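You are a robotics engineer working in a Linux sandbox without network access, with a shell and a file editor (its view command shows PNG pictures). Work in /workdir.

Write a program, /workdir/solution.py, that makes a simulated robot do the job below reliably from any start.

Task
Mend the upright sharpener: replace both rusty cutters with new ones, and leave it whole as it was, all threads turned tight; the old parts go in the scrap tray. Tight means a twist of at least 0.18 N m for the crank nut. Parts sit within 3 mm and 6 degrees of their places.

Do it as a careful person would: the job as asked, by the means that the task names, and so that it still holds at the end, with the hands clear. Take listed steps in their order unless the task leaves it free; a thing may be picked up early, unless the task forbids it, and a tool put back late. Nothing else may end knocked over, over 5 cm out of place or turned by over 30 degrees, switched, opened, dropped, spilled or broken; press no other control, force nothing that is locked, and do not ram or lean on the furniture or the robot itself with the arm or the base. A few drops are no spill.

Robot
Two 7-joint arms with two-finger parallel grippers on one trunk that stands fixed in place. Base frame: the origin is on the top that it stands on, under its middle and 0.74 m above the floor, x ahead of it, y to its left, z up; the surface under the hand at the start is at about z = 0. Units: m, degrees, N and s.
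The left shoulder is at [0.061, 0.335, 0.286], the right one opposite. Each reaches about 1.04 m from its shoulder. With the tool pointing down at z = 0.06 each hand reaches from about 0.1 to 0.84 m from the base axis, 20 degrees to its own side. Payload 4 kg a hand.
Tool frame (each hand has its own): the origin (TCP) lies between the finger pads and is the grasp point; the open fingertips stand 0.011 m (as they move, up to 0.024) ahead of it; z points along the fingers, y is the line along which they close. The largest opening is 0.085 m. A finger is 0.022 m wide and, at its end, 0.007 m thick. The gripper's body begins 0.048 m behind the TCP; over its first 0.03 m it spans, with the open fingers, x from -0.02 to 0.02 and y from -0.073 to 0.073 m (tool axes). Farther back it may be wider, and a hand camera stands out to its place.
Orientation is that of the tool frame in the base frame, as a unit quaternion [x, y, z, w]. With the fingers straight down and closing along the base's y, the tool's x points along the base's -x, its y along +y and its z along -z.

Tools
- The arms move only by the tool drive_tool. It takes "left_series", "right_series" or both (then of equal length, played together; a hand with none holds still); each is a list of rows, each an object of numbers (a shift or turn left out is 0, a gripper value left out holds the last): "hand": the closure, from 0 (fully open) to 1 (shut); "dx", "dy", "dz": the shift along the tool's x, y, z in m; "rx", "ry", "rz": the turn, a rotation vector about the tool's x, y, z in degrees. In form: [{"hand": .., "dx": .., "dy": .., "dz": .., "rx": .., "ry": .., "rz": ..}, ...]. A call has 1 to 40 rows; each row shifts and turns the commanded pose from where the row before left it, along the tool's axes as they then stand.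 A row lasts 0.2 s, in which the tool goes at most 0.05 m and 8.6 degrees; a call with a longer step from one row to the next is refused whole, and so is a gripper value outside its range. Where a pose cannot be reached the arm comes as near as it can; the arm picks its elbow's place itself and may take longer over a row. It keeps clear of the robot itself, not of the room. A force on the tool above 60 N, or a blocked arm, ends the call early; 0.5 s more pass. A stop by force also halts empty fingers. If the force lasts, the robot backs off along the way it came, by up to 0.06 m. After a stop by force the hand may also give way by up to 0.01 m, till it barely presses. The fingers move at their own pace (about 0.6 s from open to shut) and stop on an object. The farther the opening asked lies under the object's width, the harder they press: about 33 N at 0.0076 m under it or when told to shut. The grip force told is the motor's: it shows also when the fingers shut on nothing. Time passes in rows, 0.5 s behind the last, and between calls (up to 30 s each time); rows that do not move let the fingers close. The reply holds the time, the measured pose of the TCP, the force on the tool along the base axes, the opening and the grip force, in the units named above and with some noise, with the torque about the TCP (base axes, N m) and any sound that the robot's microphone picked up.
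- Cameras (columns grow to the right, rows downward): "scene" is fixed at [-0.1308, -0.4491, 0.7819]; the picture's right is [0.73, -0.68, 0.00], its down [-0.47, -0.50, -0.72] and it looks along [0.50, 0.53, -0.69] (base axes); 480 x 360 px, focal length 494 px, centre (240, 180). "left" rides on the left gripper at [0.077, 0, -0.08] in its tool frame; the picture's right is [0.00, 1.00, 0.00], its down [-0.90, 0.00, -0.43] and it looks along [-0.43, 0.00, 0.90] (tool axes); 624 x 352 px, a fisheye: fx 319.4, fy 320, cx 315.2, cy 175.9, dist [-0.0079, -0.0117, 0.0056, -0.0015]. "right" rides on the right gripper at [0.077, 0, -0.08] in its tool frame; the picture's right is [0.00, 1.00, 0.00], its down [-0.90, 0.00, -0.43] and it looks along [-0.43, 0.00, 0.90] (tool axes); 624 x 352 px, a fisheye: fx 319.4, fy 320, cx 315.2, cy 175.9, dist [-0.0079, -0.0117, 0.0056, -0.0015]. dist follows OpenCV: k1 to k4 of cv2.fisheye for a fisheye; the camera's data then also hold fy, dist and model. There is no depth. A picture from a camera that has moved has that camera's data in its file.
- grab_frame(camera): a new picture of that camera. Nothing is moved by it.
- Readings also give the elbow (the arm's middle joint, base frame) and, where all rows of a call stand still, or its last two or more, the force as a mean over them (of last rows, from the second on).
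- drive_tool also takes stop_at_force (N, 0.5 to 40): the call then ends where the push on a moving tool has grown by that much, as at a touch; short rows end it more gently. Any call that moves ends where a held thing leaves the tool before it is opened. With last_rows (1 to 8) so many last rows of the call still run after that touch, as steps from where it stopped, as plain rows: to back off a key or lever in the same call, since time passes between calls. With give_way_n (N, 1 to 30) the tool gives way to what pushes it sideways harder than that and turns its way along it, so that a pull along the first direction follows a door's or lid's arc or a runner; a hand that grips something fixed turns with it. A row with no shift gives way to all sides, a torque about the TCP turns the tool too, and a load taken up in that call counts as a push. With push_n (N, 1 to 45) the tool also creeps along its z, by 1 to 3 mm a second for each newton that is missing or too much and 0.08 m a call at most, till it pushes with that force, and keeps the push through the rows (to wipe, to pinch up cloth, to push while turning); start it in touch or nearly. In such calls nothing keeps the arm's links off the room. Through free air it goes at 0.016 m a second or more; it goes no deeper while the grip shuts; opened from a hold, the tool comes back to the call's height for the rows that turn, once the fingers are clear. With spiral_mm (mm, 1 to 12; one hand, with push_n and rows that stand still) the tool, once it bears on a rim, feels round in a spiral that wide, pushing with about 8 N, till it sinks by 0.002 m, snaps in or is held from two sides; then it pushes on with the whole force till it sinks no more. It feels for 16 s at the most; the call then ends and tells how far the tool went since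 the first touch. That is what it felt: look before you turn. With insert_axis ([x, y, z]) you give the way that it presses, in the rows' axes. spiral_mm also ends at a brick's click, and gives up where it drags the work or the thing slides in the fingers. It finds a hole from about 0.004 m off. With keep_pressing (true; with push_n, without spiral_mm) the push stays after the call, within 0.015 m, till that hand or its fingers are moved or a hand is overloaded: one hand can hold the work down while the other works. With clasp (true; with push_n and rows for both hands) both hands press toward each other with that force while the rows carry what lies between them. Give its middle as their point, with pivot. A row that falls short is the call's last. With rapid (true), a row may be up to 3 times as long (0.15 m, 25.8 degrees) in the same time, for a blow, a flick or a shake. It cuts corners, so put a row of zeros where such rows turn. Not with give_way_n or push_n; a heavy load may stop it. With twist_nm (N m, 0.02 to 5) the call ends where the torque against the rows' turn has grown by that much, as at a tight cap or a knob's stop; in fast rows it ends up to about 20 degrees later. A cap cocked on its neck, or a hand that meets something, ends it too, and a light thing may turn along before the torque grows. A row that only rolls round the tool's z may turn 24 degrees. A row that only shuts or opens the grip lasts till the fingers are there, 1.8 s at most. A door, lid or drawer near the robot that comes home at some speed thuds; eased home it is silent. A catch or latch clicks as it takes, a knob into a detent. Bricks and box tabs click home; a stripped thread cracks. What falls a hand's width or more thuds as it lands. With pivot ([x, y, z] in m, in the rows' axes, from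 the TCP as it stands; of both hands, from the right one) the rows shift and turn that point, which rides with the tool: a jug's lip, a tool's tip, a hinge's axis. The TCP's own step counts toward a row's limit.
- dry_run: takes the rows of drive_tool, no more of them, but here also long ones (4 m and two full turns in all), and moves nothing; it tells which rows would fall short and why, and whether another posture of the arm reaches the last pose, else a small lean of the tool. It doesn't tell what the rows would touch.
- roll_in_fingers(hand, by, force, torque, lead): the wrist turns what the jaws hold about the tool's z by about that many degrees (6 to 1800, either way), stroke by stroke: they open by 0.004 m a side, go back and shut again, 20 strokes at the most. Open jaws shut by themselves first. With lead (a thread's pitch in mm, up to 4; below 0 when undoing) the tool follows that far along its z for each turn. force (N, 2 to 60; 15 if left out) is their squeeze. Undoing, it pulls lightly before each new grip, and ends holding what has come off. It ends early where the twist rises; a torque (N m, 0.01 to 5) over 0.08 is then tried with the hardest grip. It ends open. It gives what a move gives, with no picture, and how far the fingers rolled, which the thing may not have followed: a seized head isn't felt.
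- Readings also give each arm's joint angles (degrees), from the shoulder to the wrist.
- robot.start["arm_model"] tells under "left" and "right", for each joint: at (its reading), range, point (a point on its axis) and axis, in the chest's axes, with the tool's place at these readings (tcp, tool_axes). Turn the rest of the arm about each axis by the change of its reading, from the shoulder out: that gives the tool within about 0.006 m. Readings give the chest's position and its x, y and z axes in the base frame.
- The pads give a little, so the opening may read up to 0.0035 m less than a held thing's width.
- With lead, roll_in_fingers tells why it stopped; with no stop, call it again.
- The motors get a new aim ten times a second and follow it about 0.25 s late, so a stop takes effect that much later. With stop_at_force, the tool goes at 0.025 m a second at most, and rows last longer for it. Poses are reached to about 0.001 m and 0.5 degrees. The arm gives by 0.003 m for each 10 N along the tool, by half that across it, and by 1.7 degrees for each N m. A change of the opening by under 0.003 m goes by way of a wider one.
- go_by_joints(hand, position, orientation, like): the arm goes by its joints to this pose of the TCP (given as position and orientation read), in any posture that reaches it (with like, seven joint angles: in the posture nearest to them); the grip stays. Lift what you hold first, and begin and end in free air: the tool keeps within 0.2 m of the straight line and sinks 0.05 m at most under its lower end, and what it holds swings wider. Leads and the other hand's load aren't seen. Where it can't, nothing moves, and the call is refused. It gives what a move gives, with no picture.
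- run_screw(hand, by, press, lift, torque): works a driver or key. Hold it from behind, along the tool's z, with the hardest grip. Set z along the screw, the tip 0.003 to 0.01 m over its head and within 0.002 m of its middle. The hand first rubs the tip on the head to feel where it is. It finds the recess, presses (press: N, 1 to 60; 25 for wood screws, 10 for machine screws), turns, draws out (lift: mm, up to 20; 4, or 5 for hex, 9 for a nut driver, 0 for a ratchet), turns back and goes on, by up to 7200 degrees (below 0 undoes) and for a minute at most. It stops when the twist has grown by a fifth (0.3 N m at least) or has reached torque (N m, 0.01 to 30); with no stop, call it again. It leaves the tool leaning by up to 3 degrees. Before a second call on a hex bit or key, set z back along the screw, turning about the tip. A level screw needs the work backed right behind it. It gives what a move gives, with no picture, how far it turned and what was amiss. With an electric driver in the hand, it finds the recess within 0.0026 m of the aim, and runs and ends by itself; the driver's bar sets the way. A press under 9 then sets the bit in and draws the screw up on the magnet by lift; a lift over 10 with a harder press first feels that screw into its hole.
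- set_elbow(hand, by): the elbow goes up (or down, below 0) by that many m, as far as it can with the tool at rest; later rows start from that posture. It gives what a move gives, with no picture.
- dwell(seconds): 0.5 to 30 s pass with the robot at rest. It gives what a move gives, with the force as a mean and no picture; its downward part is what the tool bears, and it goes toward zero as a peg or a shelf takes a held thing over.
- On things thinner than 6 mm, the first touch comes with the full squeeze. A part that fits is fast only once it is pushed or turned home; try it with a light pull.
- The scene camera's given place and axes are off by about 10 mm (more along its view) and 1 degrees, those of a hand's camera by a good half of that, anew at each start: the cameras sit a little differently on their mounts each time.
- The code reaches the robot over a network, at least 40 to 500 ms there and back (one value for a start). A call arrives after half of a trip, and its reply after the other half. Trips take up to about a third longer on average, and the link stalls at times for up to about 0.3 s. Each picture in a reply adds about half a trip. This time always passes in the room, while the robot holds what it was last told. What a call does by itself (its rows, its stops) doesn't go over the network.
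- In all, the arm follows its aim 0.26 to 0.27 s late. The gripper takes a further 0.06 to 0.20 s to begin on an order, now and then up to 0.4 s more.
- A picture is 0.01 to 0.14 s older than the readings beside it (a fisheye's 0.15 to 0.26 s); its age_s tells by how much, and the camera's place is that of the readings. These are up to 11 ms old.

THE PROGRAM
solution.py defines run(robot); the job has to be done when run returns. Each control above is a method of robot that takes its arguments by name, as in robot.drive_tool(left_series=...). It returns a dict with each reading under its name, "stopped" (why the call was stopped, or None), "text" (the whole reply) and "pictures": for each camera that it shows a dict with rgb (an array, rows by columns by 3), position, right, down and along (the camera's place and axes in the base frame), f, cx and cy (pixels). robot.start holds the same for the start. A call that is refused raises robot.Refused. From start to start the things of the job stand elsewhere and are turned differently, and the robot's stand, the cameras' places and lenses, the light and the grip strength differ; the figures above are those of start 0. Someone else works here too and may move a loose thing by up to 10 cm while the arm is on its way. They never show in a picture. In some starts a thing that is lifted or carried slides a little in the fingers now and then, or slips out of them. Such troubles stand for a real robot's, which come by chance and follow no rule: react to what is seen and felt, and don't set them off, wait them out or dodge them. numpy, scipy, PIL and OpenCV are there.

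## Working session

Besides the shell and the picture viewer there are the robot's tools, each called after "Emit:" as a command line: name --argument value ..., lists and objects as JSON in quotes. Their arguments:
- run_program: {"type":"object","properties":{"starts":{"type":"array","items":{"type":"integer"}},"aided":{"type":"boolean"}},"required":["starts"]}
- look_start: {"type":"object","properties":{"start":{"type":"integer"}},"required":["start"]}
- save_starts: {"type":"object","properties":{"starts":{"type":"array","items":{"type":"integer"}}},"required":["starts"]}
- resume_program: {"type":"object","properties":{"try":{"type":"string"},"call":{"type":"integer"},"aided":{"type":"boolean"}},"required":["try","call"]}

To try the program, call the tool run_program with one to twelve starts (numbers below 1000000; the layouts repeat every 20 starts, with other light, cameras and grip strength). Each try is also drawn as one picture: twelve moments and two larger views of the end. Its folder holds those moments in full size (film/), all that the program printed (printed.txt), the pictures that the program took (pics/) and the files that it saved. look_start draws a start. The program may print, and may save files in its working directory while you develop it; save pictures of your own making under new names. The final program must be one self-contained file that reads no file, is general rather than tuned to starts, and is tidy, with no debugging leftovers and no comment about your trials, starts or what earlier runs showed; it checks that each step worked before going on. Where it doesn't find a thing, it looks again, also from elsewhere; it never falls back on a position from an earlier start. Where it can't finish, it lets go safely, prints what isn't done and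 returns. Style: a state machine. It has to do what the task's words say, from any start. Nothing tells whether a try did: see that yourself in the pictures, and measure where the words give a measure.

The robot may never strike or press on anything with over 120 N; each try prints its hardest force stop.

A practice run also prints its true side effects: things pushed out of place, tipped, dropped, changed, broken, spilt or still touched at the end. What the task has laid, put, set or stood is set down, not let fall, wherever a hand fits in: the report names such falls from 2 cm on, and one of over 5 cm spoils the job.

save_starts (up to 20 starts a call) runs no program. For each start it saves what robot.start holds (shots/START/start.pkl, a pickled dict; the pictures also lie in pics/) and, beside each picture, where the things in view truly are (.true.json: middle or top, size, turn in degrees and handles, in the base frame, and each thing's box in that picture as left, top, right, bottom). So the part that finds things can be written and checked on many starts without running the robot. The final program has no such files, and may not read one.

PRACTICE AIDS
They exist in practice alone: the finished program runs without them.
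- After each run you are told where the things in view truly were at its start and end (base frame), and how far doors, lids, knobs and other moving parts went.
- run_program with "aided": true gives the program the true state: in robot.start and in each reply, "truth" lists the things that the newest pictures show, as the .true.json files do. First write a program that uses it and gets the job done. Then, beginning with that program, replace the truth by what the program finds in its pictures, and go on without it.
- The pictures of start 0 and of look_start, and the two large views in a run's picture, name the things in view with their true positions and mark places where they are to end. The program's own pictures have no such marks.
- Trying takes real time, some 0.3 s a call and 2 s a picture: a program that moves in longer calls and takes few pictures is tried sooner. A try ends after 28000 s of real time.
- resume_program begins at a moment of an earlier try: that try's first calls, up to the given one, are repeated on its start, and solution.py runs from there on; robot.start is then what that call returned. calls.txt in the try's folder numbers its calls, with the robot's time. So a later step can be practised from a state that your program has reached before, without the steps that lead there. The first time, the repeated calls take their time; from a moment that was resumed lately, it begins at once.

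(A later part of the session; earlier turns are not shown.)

```bash
cd /workdir/dev; cat p4_bench.py p5_hand.py
```

```text
# ---------------------------------------------------------------- the things of the job

TRAY_FLOOR = 0.004
NUT_HOME = 0.131        # the height of the nut's top when it is tight
SPINDLE_TIP = 0.133
PIN_OFFSET = 0.0175
SEATED, PLAUSIBLE, CONVINCING, CERTAIN = 0.14, 0.2, 0.33, 0.45  # scores of a fit; a seat leaves less room for chance
SCREWS = np.array([(x * 0.0461, y * 0.0362, 0.011) for x in (1, -1) for y in (1, -1)])
ALL_ROUND, IN_LINE, CROSSWISE = range(-180, 180, 15), (0, 180), (-90, 90)
NEARLY_IN_LINE, NEARLY_CROSSWISE = (-160, -20, 20, 160), (-110, -70, 70, 110)     # for what is round there, or slim


@dataclass
class Hold:
    """Where the pads may close on a thing, in its own frame and in millimetres, and at which yaws of the hand."""
    point: tuple
    width: float
    yaws: tuple = (0,)


@dataclass(eq=False)
class Rest:
    """A way for a thing to lie. At yaw 0 it is spun about its bore, tipped toward +x, then leant about x."""
    holds: list                 # from above, the best first
    period: float = 360         # degrees after which it looks the same; 0 if round
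    angles: tuple = (0, 0, 0)   # spin, tip, lean
    roll_over: Hold = None      # by which the wrist swings it on

    @cached_property
    def axes(self):
        return turn("zyx", self.angles)


@dataclass(eq=False)
class Kind:
    """A sort of thing. Its shape lies about the middle of its main body, z along the bore."""
    name: str
    shape: list
    materials: tuple
    radius: float
    height: float
    rests: list                 # upright, then on its side, then upside down
    softness: float = 0.0006    # of its edges
    seat: float = 0.0           # height of its middle in the sharpener
    hollow: Prism = None
    black_core: Prism = None

    @property
    def solids(self):
        return [prism for prism in self.shape if prism.high > prism.low]


NEW_CUTTER = Kind(
    "new cutter", [cylinder(8.3, -21, 21), cylinder(2.7, 21, 21, weight=2)], (GREY, BLACK), 0.0087, 0.042,
    [Rest([Hold((0, 0, 14.5), 17.4, ALL_ROUND)], 0),
     Rest([*(Hold((0, 0, z), 17.4, IN_LINE) for z in (0, -10, 10)), Hold((0, 0, 0), 42, CROSSWISE),
           *(Hold((0, 0, z), 17.4, NEARLY_IN_LINE) for z in (0, -10, 10))], 180, (0, 90, 0), Hold((0, 0, 4), 17.4))],
    softness=0.001, seat=0.061)
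RUSTY_CUTTER = replace(NEW_CUTTER, name="rusty cutter", materials=(BROWN, RED, BLACK))
NUT = Kind(
    "crank nut", [cylinder(15.7, -5, 7.5), cylinder(6, 7.5, 7.5, weight=2),
                  cylinder(10, -7.5, -5, weight=0.5), cylinder(7, -7.5, -7.5, weight=1.5)], (YELLOW, BROWN), 0.0157, 0.015,
    [Rest([Hold((0, 0, 4.7), 31.4, ALL_ROUND)], 0),
     Rest([Hold((0, 0, 1), 31.4, IN_LINE), Hold((0, 0, 0), 15, CROSSWISE), Hold((0, 0, 0), 15, NEARLY_CROSSWISE)],
          360, (0, 90, 0), Hold((0, 0, 8.5), 31.4)),
     Rest([Hold((0, 0, -2), 31.4, ALL_ROUND)], 0, (0, 180, 0), Hold((-2, 0, 0), 31.4))],
    seat=0.1235)
KNOB, SHANK = Hold((58, 0, 14), 15, ALL_ROUND), Hold((31, 0, -4.4), 4.4, CROSSWISE)
CRANK = Kind(
    "crank", [cylinder(11.4, -7, 7.5), cylinder(5.7, 7.5, 7.5), cylinder(5.7, -7, -7),
              box(57, 12, -6.6, -2.2, at=36.5), cylinder(7.4, -2.2, 24, at=58)], (GREY, BLACK), 0.0115, 0.014,
    [Rest([Hold((0, 0, 4.5), 23, IN_LINE + NEARLY_IN_LINE), KNOB]),
     *(Rest([replace(KNOB, yaws=IN_LINE), SHANK, Hold((0, 0, 0), 14.5, CROSSWISE), Hold((58, 0, 8.7), 30.6, CROSSWISE),
             replace(SHANK, yaws=NEARLY_CROSSWISE), replace(KNOB, yaws=NEARLY_IN_LINE)], 360, (spin, 90, lean), KNOB)
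       for spin, lean in ((90, -4), (-90, 4))),
     Rest([Hold((0, 0, 0), 23, CROSSWISE + NEARLY_CROSSWISE), replace(SHANK, width=12),
           Hold((58, 0, 4), 15, CROSSWISE + NEARLY_CROSSWISE)], 360, (90, 180, 15), Hold((27, 0, 6), 77))],
    seat=0.109, black_core=cylinder(4, 5, 20, at=58))
CRANK_ARM = replace(CRANK, shape=CRANK.shape[3:])
BELL = Kind(
    "bell housing", [cylinder(33, -34, 23), cylinder(11.5, 23, 34), cylinder(6, 34, 34)], (RED,), 0.033, 0.068,
    [Rest([Hold((0, 0, 19.7), 66, ALL_ROUND), Hold((0, 0, 35), 23, ALL_ROUND)], 0),
     Rest([*(Hold((0, 0, z), 66, IN_LINE) for z in (0, -18, 12)), Hold((-24, 0, -5.5), 57, CROSSWISE)],
          360, (0, 90, 0), Hold((0, 0, 0), 66)),
     *(Rest([Hold((0, 0, -18), 66, yaws)], 360, (0, tip, 0), Hold((0, 0, -10), 66))
       for tip, yaws in ((153, IN_LINE + NEARLY_IN_LINE), (180, ALL_ROUND)))],
    seat=0.068)
FLAT = [Rest([], 180)]
TRAY = Kind("scrap tray", [box(148, 108, -14, 14)], (YELLOW, BROWN), 0.054, 0.028, FLAT, softness=0.0015,
            hollow=box(134, 94, -14, -10))
BOARD = Kind("cutter board", [box(110, 50, -6, 6), cylinder(2, 6, 18, at=25), cylinder(2, 6, 18, at=-25)],
             (BROWN, YELLOW), 0.025, 0.012, FLAT, softness=0.001)
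STAND = Kind("sharpener", [box(110, 90, 2, 11), cylinder(33, 11, 40, weight=0.3), cylinder(6, 40, 133, weight=0.3)],
             (RED,), 0.045, 0.0, FLAT, softness=0.0012)


def steel_agreement(pictures, origin, axes, shifts, _softness):
    """How much more steel the pictures show on a lying new cutter than just around it; its edges are faint."""
    along, across = np.meshgrid(np.linspace(-1, 1, 21), np.linspace(-1, 1, 9))
    rim = (np.abs(along) == 1) | (np.abs(across) == 1)
    total = np.zeros(len(shifts))
    for picture in pictures:
        sideways = unit(np.cross(axes[:, 2], picture.position - origin))
        for margin, sign in ((-0.001, 1.0), (0.004, -1.0)):
            points = (origin + np.outer(along[rim] * (NEW_CUTTER.height / 2 + margin), axes[:, 2])
                      + np.outer(across[rim] * (NEW_CUTTER.radius + margin), sideways))
            total += sign * picture.interpolate(picture.steel, picture.project(points + shifts[:, None])).mean(axis=1)
    return total / max(len(pictures), 1)


@dataclass(eq=False)
class Thing:
    kind: Kind
    middle: np.ndarray
    axes: np.ndarray
    score: float = 1.0

    @property
    def rest(self):
        return max(self.kind.rests, key=lambda rest: rest.axes[2] @ self.axes[2])

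    @property
    def upright(self):
        return self.rest is self.kind.rests[0]

    @property
    def yaw(self):
        return bearing(self.axes @ self.rest.axes[0])

    @property
    def centre(self):
        return np.vstack(self.solids()).mean(axis=0)

    @property
    def depth(self):
        """How far its lowest point lies under its middle."""
        return self.middle[2] - np.vstack(self.solids())[:, 2].min()

    def moved(self, middle, yaw):
        return Thing(self.kind, middle, turn("z", yaw - self.yaw) @ self.axes)

    def settled(self):
        """As it comes to rest on a level floor under its lowest point."""
        level = replace(self, axes=turn("z", self.yaw) @ self.rest.axes)
        return replace(level, middle=self.middle + (level.depth - self.depth) * UP)

    def place(self, points):
        return self.middle + points @ self.axes.T

    def solids(self):
        return [self.place(prism.vertices) for prism in self.kind.solids]

    def covers(self, points):
        """Whether any of the points lies in it or under it."""
        return any(prism.hides((points - self.middle) @ self.axes, self.axes[2] * 100).any() for prism in self.kind.solids)

    def fill(self, pictures):
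        """How much of its black core, or else its top, shows in the right material; steel sides mirror other colours."""
        if self.kind.black_core:
            spots, materials, enough = self.place(self.kind.black_core.vertices), (BLACK,), 0.6
        else:
            tops = [solid[np.argsort(solid[:, 2])[len(solid) // 2:]] for solid in self.solids()]
            spots, materials, enough = np.vstack([0.7 * top + 0.3 * top.mean(axis=0) for top in tops]), self.kind.materials, 1
        seen = np.array([picture.material_at(spots) for picture in pictures])
        return min(np.isin(seen, materials).sum() / max(np.sum(seen != HIDDEN), len(spots) / 2) / enough, 1.0)

    def fitted(self, pictures, reach, swing=0.0, **freedom):
        """The same thing where the pictures show it best; the limits are those of `match`."""
        by_surface = self.kind is NEW_CUTTER and not self.upright
        agreement = partial(steel_agreement, pictures) if by_surface else partial(edge_agreement, self.kind.shape, pictures)
        score, middle, axes = match(agreement, self.middle, self.axes, reach, self.kind.softness,
                                    swing if self.rest.period else 0.0, **freedom)
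        thing = Thing(self.kind, middle, axes)
        thing.score = score if by_surface else score * thing.fill(pictures)
        return thing


def best_views(pictures, point):
    """The five nearest pictures that show the point."""
    showing = [picture for picture in pictures if picture.material_at(point) != HIDDEN]
    return sorted(showing, key=lambda picture: np.linalg.norm(picture.position - point))[:5]


def slant(cutter, pictures, end):
    """How far the lines on one end (+1 or -1) of a lying cutter slant: flutes do, gear teeth don't."""
    along, across = np.meshgrid(end * 0.016 + np.arange(-12, 13) * 0.0004, np.arange(-18, 19) * 0.0004)
    axis = cutter.axes[:, 2]
    offsets = np.dstack([along, across, np.sqrt(0.008 ** 2 - across ** 2)]) @ np.array([axis, np.cross(UP, axis), UP])
    values = []
    for picture in pictures:
        slope = gradient(picture.interpolate(picture.shade.mean(axis=2), picture.project(cutter.middle + offsets)), 1.2)[:, 6:-6]
        values.append((slope ** 2).imag.sum() / ((np.abs(slope) ** 2).sum() + 1e-9))
    return float(np.median(values))


# ---------------------------------------------------------------- a plan of the bench

CELL = 0.003
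PLAN_CORNER = np.array([-0.06, -0.72])
PLAN = lift(np.add.outer(np.arange(270), 1j * np.arange(420)) * CELL + complex(*PLAN_CORNER), 0)
WORK_AREA = (np.abs(PLAN[..., 0] - 0.35) < 0.23) & (np.abs(PLAN[..., 1] + 0.085) < 0.465)
WIDER_AREA = (np.abs(PLAN[..., 0] - 0.35) < 0.38) & (np.abs(PLAN[..., 1] + 0.07) < 0.55)


def cells(points):
    return np.rint((points[..., :2] - PLAN_CORNER) / CELL).clip(0, np.array(PLAN.shape[:2]) - 1).astype(np.int32)


def widened(mask, by):
    return cv2.dilate(mask.astype(np.uint8), disc(round(by / CELL))) > 0


def footprint(solid):
    mask = np.zeros(PLAN.shape[:2], np.uint8)
    return cv2.fillConvexPoly(mask, cv2.convexHull(cells(solid)[:, ::-1].copy()), 1) > 0


def heights_of(things):
    """The plan with the height of each thing over its footprint."""
    heights = np.zeros(PLAN.shape[:2], np.float32)
    for thing in things:
        layer = np.max([footprint(solid) * solid[:, 2].max() for solid in thing.solids()], axis=0)
        if thing.kind.hollow:
            layer[footprint(thing.place(thing.kind.hollow.vertices))] = TRAY_FLOOR
        np.maximum(heights, layer, out=heights)
    return heights


def likely_cells(pictures, materials, height):
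    """For each cell, how well the views agree that one of the materials is there at that height."""
    seen = np.array([picture.material_at(PLAN + height * UP) for picture in pictures])
    votes = np.isin(seen, materials).sum(axis=0) - 2.0 * (seen == TABLE).sum(axis=0)
    return np.clip(votes / np.maximum((seen != HIDDEN).sum(axis=0), 3), 0, 1).astype(np.float32)


def stencil(thing):
    """A filter that answers to the thing's footprint with something else around it."""
    mask = heights_of([replace(thing, middle=PLAN[45, 45] + UP)])[:91, :91] > 0
    inner, near, far = (widened(mask, by).astype(np.float32) for by in (0, 0.006, 0.015))
    return inner / inner.sum() - 0.8 * (far - near) / (far - near).sum()


def guesses(model, likely, weight, count):
    """Things like the model where the likely cells have their footprint, the likeliest first."""
    poses = [model.moved(model.middle, yaw) for yaw in range(0, model.rest.period or 1, 15)]
    answers = np.array([cv2.filter2D(likely, -1, stencil(pose)) * weight for pose in poses])
    for _ in range(count):
        pose, i, k = np.unravel_index(answers.argmax(), answers.shape)
        if answers[pose, i, k] < 0.15:
            return
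        answers[:, np.linalg.norm(PLAN - PLAN[i, k], axis=2) < 2 * model.kind.radius] = 0
        yield replace(poses[pose], middle=PLAN[i, k] + model.middle)


def covered_cells(pictures, things):
    """Where something other than these things keeps the table from being seen."""
    seen = np.array([picture.material_at(PLAN) for picture in pictures])
    bare = (seen == TABLE).sum(axis=0) >= np.maximum(0.25 * (seen != HIDDEN).sum(axis=0), 1)
    known = widened(heights_of(things) > 0, 0.012)
    return cv2.morphologyEx((~bare & ~known).astype(np.uint8), cv2.MORPH_OPEN, disc(2))


def too_wide_for(kind, pictures, things):
    """The cells under unknown things that are much wider than this kind."""
    return cv2.morphologyEx(covered_cells(pictures, things), cv2.MORPH_OPEN, disc(round(kind.radius / CELL) + 6))


def clutter(pictures, things):
    """Guessed heights of all that is not one of these things: the wider, the higher."""
    covered = covered_cells(pictures, things)
    inside = CELL * cv2.distanceTransform(cv2.morphologyEx(covered, cv2.MORPH_CLOSE, disc(6)), cv2.DIST_L2, 5)
    return covered * np.minimum(0.03 + 2 * inside, 0.27)


def best_apart(things, count):
    chosen = []
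    for thing in sorted(things, key=lambda thing: -thing.score):
        if all(flat_distance(thing.middle, other.middle) > 1.9 * thing.kind.radius for other in chosen):
            chosen.append(thing)
    return chosen[:count]


def search(kind, count, pictures, others, area, foreign):
    """The `count` best fits of this kind in the area: beside or on the other things, and off the foreign cells."""
    def add(things, where):
        found.extend(thing for thing in things if where[tuple(cells(thing.centre))] and thing.middle[2] > thing.depth - 0.004)

    def add_resting(floor, where, views, tries):
        for rest in kind.rests:
            depth = Thing(kind, np.zeros(3), rest.axes).depth
            model = Thing(kind, (floor + depth) * UP, rest.axes)
            likely = likely_cells(views, kind.materials, floor + depth * (1.7 if model.upright else 1)) * ~widened(foreign, 0.003)
            look_alike = range(0, rest.period or 1, 90) if kind is BELL else [0]
            add((guess.moved(guess.middle, guess.yaw + by).fitted(best_views(pictures, guess.middle), 0.004 + kind.radius / 5, 10)
                 for guess in guesses(model, likely, where, tries) for by in look_alike), where)

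    def unsure():
        return kind.seat and sum(thing.score > CERTAIN for thing in best_apart(found, count)) < count

    area = area & (heights_of(others) < 0.03)
    apart = area & ~widened(heights_of([thing for thing in others if thing.kind.materials[0] in kind.materials]) > 0, 0.006)
    floors = heights_of([thing for thing in others if not thing.kind.seat])
    tall = [solid for thing in others for solid in thing.solids() if solid[:, 2].max() > 0.03]
    pictures, found = [picture.masked(tall) for picture in pictures], []
< truncated lines 305-400 >
....yaw)]
    mount[:] = 0
    for rough in (True, False, False):
        seen = [(picture, *mark) for picture in near for mark in sightings(picture, stand_at(values), rough)]
        if len(seen) < 6:
            break
        values = least_squares(misses, values, loss="soft_l1" if rough else "cauchy", f_scale=0.5, x_scale=0.001).x
        if rough:
            mount[:] = values[:6]
            values[8] = math.radians(stand_at(values).fitted(near, 0.002, 10).yaw)
        errors = np.hypot(*misses(values)[:-9].reshape(2, -1))
    else:
        if np.sum(errors < 1.0) >= 14:
            return stand_at(values)
    mount[:] = 0
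    return None
# ---------------------------------------------------------------- grips

PAD_TO_TIP = 0.009          # from the middle of what the pads hold to the fingertips
TRAVEL_HEIGHT = 0.150       # all that is carried stays above this
HOVER = 0.040               # the fingers clear a thing when they are this far over their grip
LEAN, STEEP = 22.0, 55.0


def tip_reach(opening):
    """How far the fingertips stand ahead of the TCP."""
    return 0.024 - 0.013 * (opening / MAX_OPENING) ** 2


def hand_points(opening):
    """Points over the fingers, the gripper's body, the camera and the wrist, in the tool frame."""
    def slab(xs, ys, z):
        return lift(np.add.outer(xs, 1j * np.asarray(ys)).ravel(), z)

    tip, inner = tip_reach(opening), opening / 2
    parts = [slab((-0.011, 0, 0.011), np.outer((1, -1), (inner, inner + thick / 2, min(inner + thick, 0.073))).ravel(), tip - back)
             for back, thick in ((0, 0.008), (0.008, 0.012), (0.018, 0.016), (0.031, 0.025), (0.043, 0.034), (0.054, 0.048))]
    parts += [slab(np.linspace(-0.02, 0.02, 4), np.linspace(-0.073, 0.073, 13), -0.044)]
    parts += [slab(np.linspace(0.045, 0.105, 6), np.linspace(-0.045, 0.045, 8), z) for z in (-0.056, -0.13)]
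    parts += [lift(radius * CIRCLE, z) for radius, z in ((0.045, -0.074), (0.05, -0.13), (0.06, -0.17), (0.08, -0.23), (0.08, -0.31))]
    return np.vstack(parts)


@dataclass
class Grip(Pose):
    """The hand's pose relative to a thing whose middle is the origin and whose yaw is 0."""
    width: float = 0.0

    @property
    def opening(self):
        return min(self.width + 0.017, MAX_OPENING)

    @property
    def style(self):
        return self.yaw, self.pitch, self.width

    def at(self, middle, yaw):
        return Pose(middle + turn("z", yaw) @ self.position, yaw + self.yaw, self.pitch)

    def on(self, thing):
        return self.at(thing.middle, thing.yaw)


def grip_at(thing, hold, yaw, pitch):
    """Brings the pads to the hold, or as near as the floor under the thing lets the fingertips come."""
    across, _, ahead = tool_axes(yaw, pitch).T
    tip = turn("z", -thing.yaw) @ thing.axes @ hold.point / 1000 + PAD_TO_TIP * ahead
    tip[2] = max(tip[2], 0.0025 + 0.011 * abs(across[2]) - thing.depth)
    return Grip(tip - tip_reach(hold.width / 1000) * ahead, yaw, pitch, hold.width / 1000)


def usual_grip(thing, yaw=0.0, pitch=0.0):
    """The grip in which an upright part is taken out and put in; for one that is not, the grip to roll it over."""
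    if thing.upright:
        return grip_at(thing, thing.rest.holds[0], yaw, pitch)
    return grip_at(thing, thing.rest.roll_over, 0.0, STEEP)


def grips_for(thing, lean=0.0):
    """The ways to take a loose thing from above, each with a cost."""
    return [(grip_at(thing, hold, yaw, pitch).raised(higher),
             1.5 * (rank + abs(pitch - lean) / LEAN) + 400 * higher + abs(yaw) / (120 if thing.rest.period and thing.upright else 900))
            for rank, hold in enumerate(thing.rest.holds) for yaw in hold.yaws for pitch in (0, -LEAN, LEAN) for higher in (0, 0.003)]


@dataclass
class Load:
    """What the hand holds, with its middle at the origin and its yaw 0, and how."""
    thing: Thing
    grip: Grip

    @property
    def name(self):
        return self.thing.kind.name

    def points(self):
        return (np.vstack(self.thing.solids())[::3] + 0.001 * UP - self.grip.position) @ self.grip.axes

    def rolled_over(self):
        """The same hold once the wrist has swung the thing from its side upright, or from its head on to its side."""
        kind, rest = self.thing.kind, self.thing.rest
        swing = kind.rests[int(rest.angles[1] > 90)].axes @ rest.axes.T
        grip = Grip(swing @ self.grip.position, *yaw_and_pitch(swing @ self.grip.axes), self.grip.width)
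        return Load(replace(self.thing, axes=swing @ self.thing.axes), grip)


# ---------------------------------------------------------------- the working hand

class Hand:
    """The right hand with its camera, and what it knows of the bench."""

    def __init__(self, robot):
        self.robot, self.arm = robot, Arm(robot, "right")
        self.mount = np.zeros(6)
        self.things, self.load, self.tried_grips = [], None, []
        self.clutter = np.zeros(PLAN.shape[:2], np.float32)

    # ---- planning

    def room(self, *without, caution=1.0):
        heights = np.maximum(caution * self.clutter, heights_of([thing for thing in self.things if thing not in without]))
        for post in self.arm.shoulder * np.array([(1, 1, 0), (0, 0, 0), (1, -1, 0)]):
            heights[np.linalg.norm(PLAN - post, axis=2) < 0.06] = 1.0
        return Room(heights)

    def points(self, opening):
        return np.vstack([hand_points(opening)] + ([self.load.points()] if self.load else []))

    @staticmethod
    def travel_level(points, axes):
        return TRAVEL_HEIGHT - (points @ axes[2]).min()

    def ease(self, room, grip, middles, yaw, ample=0.012, load=None):
        """How well the hand can come down to that grip on a thing at each of the middles; -inf if not at all."""
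        points = np.vstack([hand_points(grip.opening)] + ([load.points()] if load else []))
        pose = grip.at(np.atleast_2d(middles), yaw)
        over = pose.position * (1, 1, 0) + self.travel_level(points, pose.axes) * UP
        strain = np.maximum(self.arm.strain(pose.position, pose.axes), self.arm.strain(over, pose.axes))
        gap = room.clearance(pose.position[:, None] + points @ pose.axes.T)
        if grip.pitch == STEEP:
            links = self.arm.links(pose.position, pose.axes) - (LINK_RADIUS + ample) * UP
            gap = np.minimum(gap, room.clearance(links) - LINK_RADIUS)
        return np.where((strain < 1.25) & (gap > 0.002), 4 * np.minimum(gap / ample, 1) - strain - 8 * (strain > 1), -np.inf)

    def best_grip(self, thing, lean=0.0):
        """Grips that have just failed, that may graze the thing itself or that count on low clutter come last."""
        def merit(grip, cost):
            safe, daring = (self.ease(room, grip, thing.middle, thing.yaw)[0] for room in rooms)
            pose = grip.on(thing)
            grazes = thing.covers(pose.position + hand_points(grip.opening) @ pose.axes.T)
            return max(safe, daring - 6) - cost - 3 * self.tried_grips.count(grip.style) - 5 * grazes

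        rooms = [self.room(thing, caution=caution) for caution in (1.0, 0.6)]
        grip, cost = max(grips_for(thing, lean), key=lambda choice: merit(*choice))
        if not np.isfinite(merit(grip, cost)):
            raise Trouble(f"the hand has no way to the {thing.kind.name}")
        self.tried_grips.append(grip.style)
        return grip

    def best_site(self, room, spots, yaws, next_grip=None, costs=0.0):
        """The load where it can be set down best and, if possible, be taken again with `next_grip`."""
        merits = np.array([self.ease(room, self.load.grip, spots, yaw, 0.025, self.load) for yaw in yaws]) - costs
        if next_grip:
            merits += np.maximum([self.ease(room, next_grip, spots, yaw, 0.025) for yaw in yaws], -5)
        if not np.isfinite(merits).any():
            raise Trouble(f"there is no room for the {self.load.name}")
        i, k = np.unravel_index(merits.argmax(), merits.shape)
        return self.load.thing.moved(spots[k], yaws[i])

    # ---- moving

    def move(self, *waypoints, **options):
        stopped = self.arm.move(*waypoints, **options)
        self.check_load()
        return stopped

    def go(self, *waypoints, **options):
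        stopped = self.move(*waypoints, **options)
        if stopped:
            raise Trouble(f"the hand did not get through ({stopped})")

    def glide(self, pose, force=6.0, **options):
        """Go there slowly, expecting to touch nothing."""
        self.go(self.arm.wound(pose), stop_at_force=force, **options)

    def touch(self, pose, early, late, force=3.0):
        """Come down till something is met, between `early` over the pose and `late` under it; returns how far over."""
        pose = self.arm.wound(pose)
        if not (self.move(pose.raised(early), stop_at_force=force + 2)
                or self.move(pose.raised(-late), step=0.002, stop_at_force=force)):
            raise Trouble("nothing was met where it should be")
        return self.arm.position[2] - pose.position[2]

    def press(self, **options):
        self.arm.drive([{}, {}], push_n=8, **options)
        self.arm.adopt_reading()
        self.check_load()

    def check_load(self):
        if self.load and self.arm.opening < max(self.load.grip.width - 0.006, 0.0005):
            name, self.load = self.load.name, None
            raise Trouble(f"the {name} slipped from the fingers")

    def route(self, goal, points):
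        """The way over everything to the goal or to a place right above it, round what would strain the arm."""
        def aloft(pose):
            return pose.lifted_to(max(pose.position[2], self.travel_level(points, pose.axes)))

        def cost(route):
            poses = [pose for first, last in zip(route, route[1:]) for pose in first.toward(last, 0.02, 15)]
            gaps = np.array([room.clearance(pose.position + points @ pose.axes.T) for pose in poses])
            strains = np.array([self.arm.strain(pose.position, pose.axes) for pose in poses])
            return 5 * route[0].position[2] + np.sum(0.01 + 2 * np.maximum(strains - 0.5, 0) ** 2 + np.maximum(1 - gaps / 0.015, 0))

        room, start, end = self.room(), aloft(self.arm.aim), aloft(goal)
        detours = ([], [replace(end, position=start.position)], [replace(start, position=end.position)],
                   [aloft(self.arm.at_ease(pose)) for pose in (start, end)])
        return [*min(([pose.raised(extra) for pose in (start, *detour, end)] for extra in (0, 0.06) for detour in detours), key=cost), end]

    def travel(self, goal, opening=None):
        start, *route = self.route(self.arm.wound(goal), self.points(max(self.arm.opening, opening or 0)))
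        if start.position[2] > self.arm.aim.position[2] + 0.002:
            self.go(start)
        self.go(*route, opening=opening)

    # ---- looking

    def look(self):
        self.arm.drive([{}])
        self.check_load()
        shot = self.robot.grab_frame(camera=self.arm.side)["pictures"][self.arm.side]
        return Picture(shot, self.arm.opening, self.mount)

    def refit(self, thing, pictures, reach, swing=12):
        """Correct a known thing's pose by the pictures. Returns by how much."""
        seen = thing.fitted(pictures, reach, swing)
        if seen.score < PLAUSIBLE:
            raise Trouble(f"the {thing.kind.name} is not seen where it was")
        shift = flat_distance(seen.middle, thing.middle)
        thing.middle, thing.axes = seen.middle, seen.axes
        return shift

    def close_in(self, thing, grip):
        """Bring the open fingers just over a loose thing, looking on the way. Returns the pictures."""
        self.travel(grip.on(thing), grip.opening)
        pictures = [self.look()]
        self.refit(thing, pictures, 0.012)
        for _ in range(3):
            self.glide(grip.on(thing).raised(HOVER))
            pictures.append(self.look())
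            if self.refit(thing, pictures[-1:], 0.006, 6) < 0.003:
                return pictures
        raise Trouble(f"the {thing.kind.name} does not keep still")

    # ---- taking and putting

    def squeeze(self, grip, name):
        if not max(grip.width - 0.005, 0.0005) < self.arm.set_opening(0) < grip.width + 0.003:
            self.arm.set_opening(grip.opening)
            raise Trouble(f"the fingers did not close on the {name}")

    def grasp(self, thing, grip):
        """From above, come down round the thing and close on it."""
        pose = self.arm.wound(grip.on(thing))
        if flat_distance(pose.position, self.arm.aim.position) > 0.001:
            self.glide(pose.lifted_to(self.arm.aim.position[2]))
        self.glide(pose, force=4.0)
        self.squeeze(grip, thing.kind.name)
        self.hold(thing, grip)

    def hold(self, thing, grip):
        """Note how the thing sits in the fingers, which have drawn it to their middle."""
        miss, across = self.arm.position - grip.on(thing).position, self.arm.aim.axes[:, 1]
        miss = turn("z", -thing.yaw) @ (miss - (miss @ across) * across)
        self.load = Load(thing.moved(np.zeros(3), 0), replace(grip, position=grip.position + miss))
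        self.things.remove(thing)
        self.tried_grips.clear()

    def lift_off(self, height):
        self.glide(self.arm.aim.raised(height), force=15.0)

    def pick(self, thing, lean=0.0):
        grip = self.best_grip(thing, lean)
        self.close_in(thing, grip)
        self.grasp(thing, grip)
        self.lift_off(0.02)

    def release(self, thing):
        """Ease off, open and rise clear, leaving the load as this thing."""
        if self.arm.force[2] > 3:
            self.move(self.arm.aim.raised(GIVE[2] * (self.arm.force[2] - 1)), step=0.002)
        grip, self.load = self.load.grip, None
        self.things.append(thing)
        self.arm.set_opening(grip.opening)
        self.glide(self.arm.aim.raised(HOVER))

    def set_down(self, site):
        """Stand the load there and see that it stays, where the camera can tell."""
        pose = self.load.grip.on(site)
        self.travel(pose)
        if self.touch(pose, 0.008, 0.015) > 0.015:
            raise Trouble(f"something is in the way of the {self.load.name}")
        thing = site.settled()
        self.release(thing)
        if pose.pitch > -30:
            self.refit(thing, [self.look()], 0.008)

    def park(self, near, facing):
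        """Set the load down on the bare table, with space around it and within reach of its usual grip."""
        room, thing = self.room(), self.load.thing
        spots = PLAN[::4, ::4][WORK_AREA[::4, ::4]]
        space = room.clearance(spots[:, None]) - thing.kind.radius
        spots, space = spots[space > 0.015], space[space > 0.015]
        yaws = facing + np.arange(-180, 180, 15)
        costs = (np.abs(yaws - facing)[:, None] / 180 + 3 * np.linalg.norm((spots - near)[:, :2], axis=1)
                 + 40 * np.maximum(0.06 - space, 0))
        self.set_down(self.best_site(room, spots + thing.depth * UP, yaws, usual_grip(thing), costs))
```

```bash
cd /workdir/dev; cat p6_job.py
```

```text
# ---------------------------------------------------------------- the job

REST_HEIGHT = 0.35
LEFT_REST = (Pose(np.array([0.40, 0.58, REST_HEIGHT]), 125), [-35, 20, 0, 85, 0, 75, 90])
RIGHT_REST = (Pose(np.array([0.44, -0.32, REST_HEIGHT]), -85), [5, 15, 0, 95, 0, 70, 90])
SURVEY = [Pose(np.array(row[:3]), *row[3:]) for row in (
    (0.42, -0.38, 0.28, -50, 0), (0.42, -0.30, 0.28, -170, 0), (0.38, -0.08, 0.26, -180, 0), (0.36, 0.16, 0.26, -180, 0),
    (0.27, 0.19, 0.26, -140, 0), (0.28, 0.12, 0.25, 0, 15), (0.32, -0.07, 0.25, -10, 15), (0.34, -0.28, 0.24, -60, 20))]
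CAMERA_IN_TOOL = np.array([0.077, 0.0, -0.08])
INVENTORY = {TRAY: 1, BOARD: 1, BELL: 1, CRANK: 1, NUT: 1, RUSTY_CUTTER: 2, NEW_CUTTER: 2}

THREAD_PITCH = 0.00175
THREAD_LENGTH = 0.011       # how far the nut rises before it is off
STROKE = 270.0
NUT_GRIP = usual_grip(Thing(NUT, np.zeros(3), np.eye(3)))
SNUG, TIGHT = 0.12, 0.26    # N m; the task asks for 0.18
NUT_DRAG = 1.5              # how far tightening the nut takes the crank along
MAX_TROUBLES = 10


class State(Enum):
    FIND_SHARPENER = "finding the sharpener"
    REMOVE_NUT = "taking off the crank nut"
    REMOVE_CRANK = "taking off the crank"
    REMOVE_BELL = "taking off the bell housing"
    SCRAP_CUTTERS = "putting the rusty cutters in the scrap tray"
    FIT_CUTTERS = "fitting the new cutters"
    FIT_BELL = "fitting the bell housing"
    FIT_CRANK = "fitting the crank"
    FIT_NUT = "fitting and tightening the crank nut"
    INSPECT = "the last check"
    RECOVER = "looking again"
    GIVE_UP = "giving up"
    DONE = "done"


class Repair:
    """The state machine. Each state works from what is known of the bench, so it can be run again."""

    def __init__(self, robot):
        self.hand, self.left = Hand(robot), Arm(robot, "left")
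        self.arm = self.hand.arm
        self.stand = self.crank_yaw = None
        self.foreign = None     # the cells that things foreign to the job covered at first
        self.interrupted, self.troubles = None, 0

    def run(self):
        handlers = {
            State.FIND_SHARPENER: self.find_sharpener, State.REMOVE_NUT: self.remove_nut,
            State.REMOVE_CRANK: self.remove_crank, State.REMOVE_BELL: self.remove_bell,
            State.SCRAP_CUTTERS: self.scrap_cutters, State.FIT_CUTTERS: self.fit_cutters,
            State.FIT_BELL: self.fit_bell, State.FIT_CRANK: self.fit_crank, State.FIT_NUT: self.fit_nut,
            State.INSPECT: self.inspect, State.RECOVER: self.recover, State.GIVE_UP: self.give_up}
        state = State.FIND_SHARPENER
        while state is not State.DONE:
            try:
                state = handlers[state]()
            except (Trouble, self.hand.robot.Refused) as trouble:
                print(f"Trouble while {state.value}: {trouble}")
                self.troubles += 1
                if state is not State.RECOVER:
                    self.interrupted = getattr(trouble, "redo", None) or state
                state = State.RECOVER if self.troubles <= MAX_TROUBLES else State.GIVE_UP

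    # ---- what is where

    def seats(self, kind):
        """Things of this kind as they sit in the sharpener."""
        offsets = (PIN_OFFSET, -PIN_OFFSET) if kind in (NEW_CUTTER, RUSTY_CUTTER) else (0,)
        axes = turn("z", self.crank_yaw) if kind is CRANK else self.stand.axes
        return [Thing(kind, self.stand.place(np.array([offset, 0, kind.seat])), axes) for offset in offsets]

    def is_mounted(self, thing):
        return flat_distance(thing.middle, self.stand.middle) < 0.025 and thing.middle[2] > 0.04

    def is_scrapped(self, thing):
        return any((np.abs((thing.middle - tray.middle) @ tray.axes)[:2] < (0.07, 0.05)).all() for tray in self.known(TRAY))

    def known(self, kind):
        return [thing for thing in self.hand.things if thing.kind is kind]

    def mounted(self, kind):
        return [thing for thing in self.known(kind) if self.is_mounted(thing)]

    def free_seats(self, kind):
        taken = [thing.middle for thing in self.hand.things]
        return [seat for seat in self.seats(kind) if kind.seat and all(np.linalg.norm(seat.middle - middle) > 0.005 for middle in taken)]

    def loose(self, kind):
        things = [thing for thing in self.known(kind) if not self.is_mounted(thing)]
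        if not things:
            raise Trouble(f"no {kind.name} was found")
        return max(things, key=lambda thing: thing.upright + thing.score)

    # ---- looking round

    def survey(self):
        """Pictures of the whole bench, from other places each time."""
        shift, pictures = 0.03 * min(self.troubles, 1) * heading(137.5 * self.troubles), []
        for pose in SURVEY:
            self.hand.travel(replace(pose, position=pose.position + shift), opening=0)
            pictures.append(self.hand.look())
        return pictures

    def views_of(self, point):
        """Close pictures from four sides and from above; the hand leans or rises where it lacks reach or room."""
        point, room, pictures = at_height(point, 0), self.hand.room(), []
        stances = [Grip(0.175 * UP, bearing(point - self.arm.shoulder) - turned, 0, 0.029) for turned in (70, 150, 230, 310)]
        stances.append(Grip(0.27 * UP - tool_axes(-50, 15) @ CAMERA_IN_TOOL, -50, 15, 0.029))
        for stance in stances:
            for higher, lean in itertools.product((0, 0.12), (0, -LEAN, LEAN)):
                tried = replace(stance.raised(higher), pitch=stance.pitch + lean)
                if self.hand.ease(room, tried, point, 0)[0] > 3:
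                    self.hand.travel(tried.at(point, 0), tried.opening)
                    pictures.append(self.hand.look())
                    break
        return pictures

    def seen_in_seat(self, seat, pictures):
        """The part as the pictures show it there. The nut may stand high, the crank sag or point elsewhere."""
        views = best_views(pictures, seat.middle)
        if seat.kind is not CRANK:
            return seat.fitted(views, 0.002, rise=THREAD_LENGTH if seat.kind is NUT else 0.0)
        rough = [Thing(CRANK_ARM, seat.middle, turn("z", yaw)).fitted(views, 0.002, 10) for yaw in range(-180, 180, 20)]
        arm = max(rough, key=lambda thing: thing.score).fitted(views, 0.001, 3, tilt=5)
        yaw = bearing(arm.place(np.array(KNOB.point) / 1000) - seat.middle)
        return replace(seat.moved(seat.middle, yaw), score=arm.score)

    def confirm(self, kinds, pictures, redo=None):
        """See that the sharpener holds these kinds of parts. Returns them as seen."""
        parts = [self.seen_in_seat(seat, pictures) for kind in kinds for seat in self.mounted(kind)]
        for part in parts:
            if part.score < SEATED:
                raise Trouble(f"the {part.kind.name} is not seen in its seat", redo)
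        return parts

    def take_stock(self, pictures):
        """Find all that is not known to be in the sharpener, and what else is in the way. Returns what had to be sought."""
        things, first, sought = self.hand.things, self.foreign is None, []
        in_place = [thing.fitted(best_views(pictures, thing.middle), 0.004, 6)
                    for thing in things if thing is not self.stand and not self.is_mounted(thing)]
        things[:] = [self.stand, *filter(self.is_mounted, things), *(thing for thing in in_place if thing.score > CONVINCING)]
        for kind, count in INVENTORY.items():
            for seat in self.free_seats(kind):
                if len(self.known(kind)) < count and self.seen_in_seat(seat, pictures).score > SEATED:
                    things.append(seat)
            missing = count - len(self.known(kind))
            area, foreign = (WORK_AREA, too_wide_for(kind, pictures, things)) if first else (WIDER_AREA, self.foreign)
            for thing in search(kind, missing, pictures, things, area, foreign) if missing else ():
                if thing.score > (CONVINCING if first else PLAUSIBLE):
                    things.append(thing)
                    sought.append(thing)
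        self.hand.clutter = clutter(pictures, things)
        if first:
            if len(self.known(NEW_CUTTER)) < 2 or not self.known(TRAY):
                raise Trouble("the new cutters and the tray are not all seen")
            self.foreign = self.hand.clutter > 0
        return sought

    def strays(self):
        """The two largest spots round the sharpener that were bare at first and now lie under something unknown."""
        new = (self.hand.clutter > 0) & ~widened(self.foreign, 0.009) & (np.linalg.norm(PLAN - self.stand.middle, axis=2) < 0.4)
        spots = blobs(cv2.morphologyEx(new.astype(np.uint8), cv2.MORPH_OPEN, disc(2)))
        return [PLAN[spot].mean(axis=0) for spot in itertools.islice(spots, 2)]

    def feel_top(self):
        """The height of the nut's top. Near home the spindle's tip is felt instead; that counts as home."""
        pose = Pose(at_height(self.stand.middle, NUT_HOME + tip_reach(0)), self.stand.yaw)
        self.hand.travel(pose.raised(0.022), opening=0)
        top = NUT_HOME + self.hand.touch(pose, 0.018, 0.005)
        self.hand.go(pose.raised(0.022))
        return top if top > SPINDLE_TIP + 0.0007 else NUT_HOME

    # ---- moving parts

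    def park(self):
        self.hand.park(self.stand.middle, self.crank_yaw)

    def unmount(self, thing, grip):
        """Draw a part up off its pin or the spindle."""
        self.hand.travel(grip.on(thing), grip.opening)
        self.hand.grasp(thing, grip)
        self.hand.lift_off(SPINDLE_TIP + 0.003 - (thing.middle[2] - thing.depth))

    def roll_over(self, thing):
        """Swing a thing toward upright; if that cannot be done where it lies, lay it where it can."""
        grip = self.hand.best_grip(thing)
        pictures = self.hand.close_in(thing, grip)
        flutes = slant(thing, pictures[1:], -1) - slant(thing, pictures[1:], 1) if thing.kind is NEW_CUTTER else 1
        if flutes < 0:
            thing.axes = turn("z", 180) @ thing.axes
            grip = Grip(turn("z", 180) @ grip.position, grip.yaw + 180, grip.pitch, grip.width)
        steep = abs(flutes) > 0.12 and self.hand.ease(self.hand.room(thing), usual_grip(thing), thing.middle, thing.yaw)[0] > 2.5
        if steep:
            grip = usual_grip(thing)
            self.hand.travel(grip.on(thing), grip.opening)
        self.hand.grasp(thing, grip)
        self.hand.lift_off(0.02)
        if steep:
            self.hand.load = self.hand.load.rolled_over()
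        self.park()

    def seated_load(self, seat):
        """The load in the seat, turned as the hand can put it there; None if the grip will not do."""
        thing, grip = self.hand.load.thing, self.hand.load.grip
        if grip.pitch or grip.width != usual_grip(thing).width or thing.axes[2, 2] < 0.999:
            return None
        hand_square = seat.yaw - grip.yaw + np.array([0, 180])
        for yaw in {CRANK: [seat.yaw], BELL: [seat.yaw, *hand_square]}.get(thing.kind, hand_square):
            pose = grip.at(seat.middle, yaw)
            if self.arm.strain(pose.position, pose.axes) < 0.8:
                return thing.moved(seat.middle, yaw)
        return None

    def fetch(self, seat):
        """Take a loose part in a grip that lets it into its seat. Returns it as it will sit there."""
        for _ in range(8):
            thing = self.loose(seat.kind)
            if not thing.upright:
                self.roll_over(thing)
                continue
            self.hand.pick(thing)
            seated = self.seated_load(seat)
            if seated:
                return seated
            self.park()
        raise Trouble(f"no good grip on the {seat.kind.name} was found")

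    def mount(self, seat, entry, slack=0.004, proud=0.0):
        """Lower a loose part till it stands `proud` over its seat. It first meets its pin `entry` higher."""
        seated = self.fetch(seat)
        pose = self.hand.load.grip.on(seated).raised(proud)
        self.hand.travel(pose)
        self.hand.glide(pose.raised(entry + 0.012))
        height = self.hand.touch(pose, 0.005, 0.014)
        for feeling in ({}, {"spiral_mm": 5}):
            if height > slack:
                self.hand.press(**feeling)
                height = self.arm.position[2] - pose.position[2]
        if height > slack + 0.004:
            raise Trouble(f"the {seat.kind.name} does not go down into its seat")
        self.hand.release(seated)

    def scrap(self):
        """Stand the load in the tray, after a look at where the tray is now."""
        tray, load = self.loose(TRAY), self.hand.load
        inside = lift(np.add.outer(np.linspace(-0.044, 0.044, 12), 1j * np.linspace(-0.024, 0.024, 7)).ravel(), 0)
        for looked in (False, True):
            spots = tray.place(inside) * (1, 1, 0) + (TRAY_FLOOR + load.thing.depth) * UP
            site = self.hand.best_site(self.hand.room(tray), spots, np.arange(-180, 180, 15))
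            if not looked:
                self.hand.travel(load.grip.on(site))
                self.hand.refit(tray, [self.hand.look()], 0.015)
        self.hand.set_down(site)

    def swing_crank(self, crank, yaw):
        """Turn the mounted crank by its knob."""
        grip = grip_at(crank, KNOB, 0, 0)
        self.hand.travel(grip.on(crank), grip.opening)
        self.hand.glide(grip.on(crank), force=4.0)
        self.hand.squeeze(grip, "crank's knob")
        by = wrap(yaw - crank.yaw)
        for part in np.linspace(0, by, math.ceil(abs(by) / 10) + 1)[1:]:
            self.hand.glide(grip.at(crank.middle, crank.yaw + part), force=8.0, step=0.002)
        self.arm.set_opening(grip.opening)
        self.hand.glide(self.arm.aim.raised(HOVER))

    # ---- the nut

    def round_the_nut(self, top, end):
        """Open fingers round the nut, the wrist wound to one end (+1 or -1) of its stroke."""
        yaw = bearing(self.stand.middle - self.arm.shoulder) - 180 + end * STROKE / 2
        pose = NUT_GRIP.at(at_height(self.stand.middle, top - NUT.height / 2), yaw)
        self.hand.travel(pose, NUT_GRIP.opening)
        self.hand.glide(pose)
        return pose

    def turn_nut(self, degrees, follow=True, **options):
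        """One stroke, anticlockwise. Returns why it was stopped, or None."""
        self.hand.squeeze(NUT_GRIP, NUT.name)
        return self.arm.roll(degrees, follow * THREAD_PITCH * degrees / 360, **options)

    def wind_back(self, pose):
        self.arm.set_opening(NUT_GRIP.opening)
        if self.arm.roll(pose.yaw - self.arm.aim.yaw):
            raise Trouble("the open fingers met something beside the nut")
        if np.linalg.norm(self.arm.aim.position - pose.position) > 0.0007:
            self.hand.glide(pose)

    def nut_is_fast(self):
        """Try the nut with a light pull; a free one is left lifted."""
        before = self.arm.position[2]
        self.arm.move(self.arm.aim.raised(0.010), step=0.0015, stop_at_force=7)
        return self.arm.position[2] - before < 0.004

    def lift_nut(self, rest):
        """Take the free nut, which the fingers hold that way up, off the spindle."""
        nut, = self.mounted(NUT)
        nut.middle, nut.axes = self.arm.position - NUT_GRIP.position, turn("z", self.arm.aim.yaw) @ rest.axes
        self.hand.hold(nut, NUT_GRIP)
        self.hand.lift_off(0.010)

    def unscrew(self):
        top, rise = self.feel_top(), THREAD_PITCH * STROKE / 360
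        pose = self.round_the_nut(top, -1)
        while top < NUT_HOME + THREAD_LENGTH + 3 * rise:
            if self.turn_nut(STROKE):
                raise Trouble("the nut does not turn")
            top, pose = top + rise, pose.raised(rise)
            if top > NUT_HOME + THREAD_LENGTH - rise and not self.nut_is_fast():
                return self.lift_nut(NUT.rests[0])
            self.wind_back(pose)
        raise Trouble("the nut does not come off")

    def start_thread(self, pose):
        """Press and turn till the nut has caught; turn it back if it binds."""
        for _ in range(3):
            cocked = self.turn_nut(-STROKE, follow=False, push_n=4, twist_nm=SNUG)
            self.arm.adopt_reading()
            fast = not cocked and self.nut_is_fast()
            if cocked:
                self.arm.roll(pose.yaw - self.arm.aim.yaw)
            elif not fast:
                self.hand.touch(self.arm.aim, 0.0, 0.016)
            self.wind_back(pose)
            if fast:
                return
        raise Trouble("the nut does not catch the thread")

    def check_thread(self, pose):
        """A nut that sits low must be on the thread; upside down it only slides over it."""
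        self.hand.squeeze(NUT_GRIP, NUT.name)
        if not self.nut_is_fast():
            self.lift_nut(NUT.rests[-1])
            raise Trouble("the nut slides over the thread and has to be turned over", State.FIT_CRANK)
        self.wind_back(pose)

    def run_down(self, pose, top):
        """Screw the nut down till it is snug, slowly over the last part."""
        while top > NUT_HOME - 0.004:
            near = top < NUT_HOME + 0.0025
            stroke, swing = (200.0, 5.0) if near else (STROKE, 8.0)
            snug = self.turn_nut(-stroke, swing=swing, twist_nm=SNUG)
            top -= THREAD_PITCH * stroke / 360
            self.wind_back(pose.lifted_to(max(top, NUT_HOME - 0.001) - NUT.height / 2 + NUT_GRIP.position[2]))
            if snug and near:
                return
        raise Trouble("the nut does not get snug")

    def tighten(self):
        """Turn till the twist is there, and once more to see that the nut stays put."""
        for _ in range(4):
            start = self.arm.aim.yaw
            reached = self.turn_nut(-40.0, follow=False, swing=1.0, twist_nm=TIGHT)
            turned = start - self.arm.aim.yaw
            self.arm.set_opening(NUT_GRIP.opening)
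            if reached and turned < 3:
                return
        raise Trouble("the nut does not get tight")

    # ---- the states

    def find_sharpener(self):
        for arm, (pose, posture) in ((self.left, LEFT_REST), (self.arm, RIGHT_REST)):
            if arm.aim.position[2] < REST_HEIGHT:
                arm.move(arm.aim.lifted_to(REST_HEIGHT))
            arm.go_by_joints(pose, posture)
        pictures = self.survey()
        guess = next(sharpener_guesses(pictures), None)
        if guess is None:
            raise Trouble("the sharpener is not seen")
        close = self.views_of(guess.middle)
        stand = calibrate(pictures + close, self.hand.mount, guess)
        if stand is None:
            raise Trouble("the sharpener's screws and nut are not made out")
        stand.axes = turn("z", wrap(stand.yaw + 90, 180) - 90)
        crank = self.seen_in_seat(Thing(CRANK, stand.middle + CRANK.seat * UP, stand.axes), close)
        if crank.score < SEATED:
            raise Trouble("the crank is not made out")
        self.stand, self.crank_yaw = stand, crank.yaw
        self.hand.things[:] = [seat for kind in (RUSTY_CUTTER, BELL, CRANK, NUT) for seat in self.seats(kind)]
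        self.take_stock(pictures + close)
        return State.REMOVE_NUT

    def remove_nut(self):
        if self.mounted(NUT):
            self.unscrew()
            self.park()
        return State.REMOVE_CRANK

    def remove_crank(self):
        for crank in self.mounted(CRANK):
            self.unmount(crank, usual_grip(crank))
            self.park()
        return State.REMOVE_BELL

    def remove_bell(self):
        for bell in self.mounted(BELL):
            self.unmount(bell, usual_grip(bell))
            self.park()
        self.confirm([RUSTY_CUTTER], self.views_of(self.stand.middle))
        return State.SCRAP_CUTTERS

    def scrap_cutters(self):
        for cutter in self.known(RUSTY_CUTTER):
            if self.is_mounted(cutter):
                self.unmount(cutter, usual_grip(cutter, bearing(self.stand.middle - cutter.middle) - cutter.yaw, -LEAN))
            elif not self.is_scrapped(cutter):
                self.hand.pick(cutter, -LEAN)
            else:
                continue
            self.scrap()
        return State.FIT_CUTTERS

    def fit_cutters(self):
        for seat in self.free_seats(NEW_CUTTER):
            self.mount(seat, entry=0.030)
        if not self.mounted(BELL):
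            self.confirm([NEW_CUTTER], self.views_of(self.stand.middle))
        return State.FIT_BELL

    def fit_bell(self):
        for seat in self.free_seats(BELL):
            self.mount(seat, entry=0.097)
        return State.FIT_CRANK

    def fit_crank(self):
        for seat in self.free_seats(CRANK):
            self.mount(seat, entry=0.030)
        for _ in range(0 if self.mounted(NUT) else 3):
            crank, = self.confirm([CRANK], self.views_of(self.stand.middle))
            if abs(wrap(self.crank_yaw + NUT_DRAG - crank.yaw)) < 2:
                break
            self.swing_crank(crank, self.crank_yaw + NUT_DRAG)
        return State.FIT_NUT

    def fit_nut(self):
        for seat in self.free_seats(NUT):
            self.mount(seat, entry=0.005, slack=0.002, proud=THREAD_LENGTH)
        top = self.feel_top()
        pose = self.round_the_nut(top, 1)
        if top > NUT_HOME + THREAD_LENGTH - 0.002:
            self.start_thread(pose)
            top -= THREAD_PITCH * STROKE / 360
        else:
            self.check_thread(pose)
        self.run_down(pose, top)
        self.tighten()
        return State.INSPECT

    def inspect(self):
        if self.feel_top() > NUT_HOME:
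            raise Trouble("the nut stands too high", State.REMOVE_NUT)
        close = self.views_of(self.stand.middle)
        _, crank = self.confirm([NUT, CRANK], close)
        if abs(wrap(crank.yaw - self.crank_yaw)) > 5:
            raise Trouble("the crank has turned away", State.REMOVE_NUT)
        self.take_stock(close + self.survey())
        if sum(map(self.is_scrapped, self.known(RUSTY_CUTTER))) < 2:
            raise Trouble("the tray is not seen to hold both rusty cutters", State.SCRAP_CUTTERS)
        print("The sharpener is mended.")
        return State.DONE

    def let_go(self):
        """Empty the hand without dropping anything, and raise it."""
        if self.hand.load:
            self.hand.glide(self.arm.aim.lifted_to(max(self.arm.aim.position[2], 0.21)), force=20.0)
            self.park()
        if self.arm.reading("gripper_force") > 2:
            self.arm.set_opening(self.arm.opening + 0.014)
        self.hand.glide(self.arm.aim.lifted_to(max(self.arm.aim.position[2], 0.18)), force=20.0)

    def recover(self):
        self.let_go()
        if self.stand is None:
            return State.FIND_SHARPENER
        self.arm.move(self.arm.at_ease(self.arm.aim).lifted_to(REST_HEIGHT))
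        self.arm.go_by_joints(*RIGHT_REST)
        pictures = self.survey() + self.views_of(self.stand.middle)
        sought = self.take_stock(pictures)
        spots = [thing.middle for thing in sought]
        if len(self.hand.things) <= sum(INVENTORY.values()) or any(thing.score < CERTAIN for thing in sought):
            spots += self.strays()
        if spots:
            pictures += [picture for spot in spots for picture in self.views_of(spot)]
            self.hand.things[:] = [thing for thing in self.hand.things if thing not in sought]
            self.take_stock(pictures)
        return State.REMOVE_NUT if self.interrupted is State.FIND_SHARPENER else self.interrupted

    def give_up(self):
        try:
            self.let_go()
        except (Trouble, self.hand.robot.Refused) as trouble:
            print(f"The hand is not clear: {trouble}")
        steps = list(State)
        print("Not done:", "; ".join(state.value for state in steps[steps.index(self.interrupted):steps.index(State.RECOVER)]))
        return State.DONE


def run(robot):
    Repair(robot).run()
```

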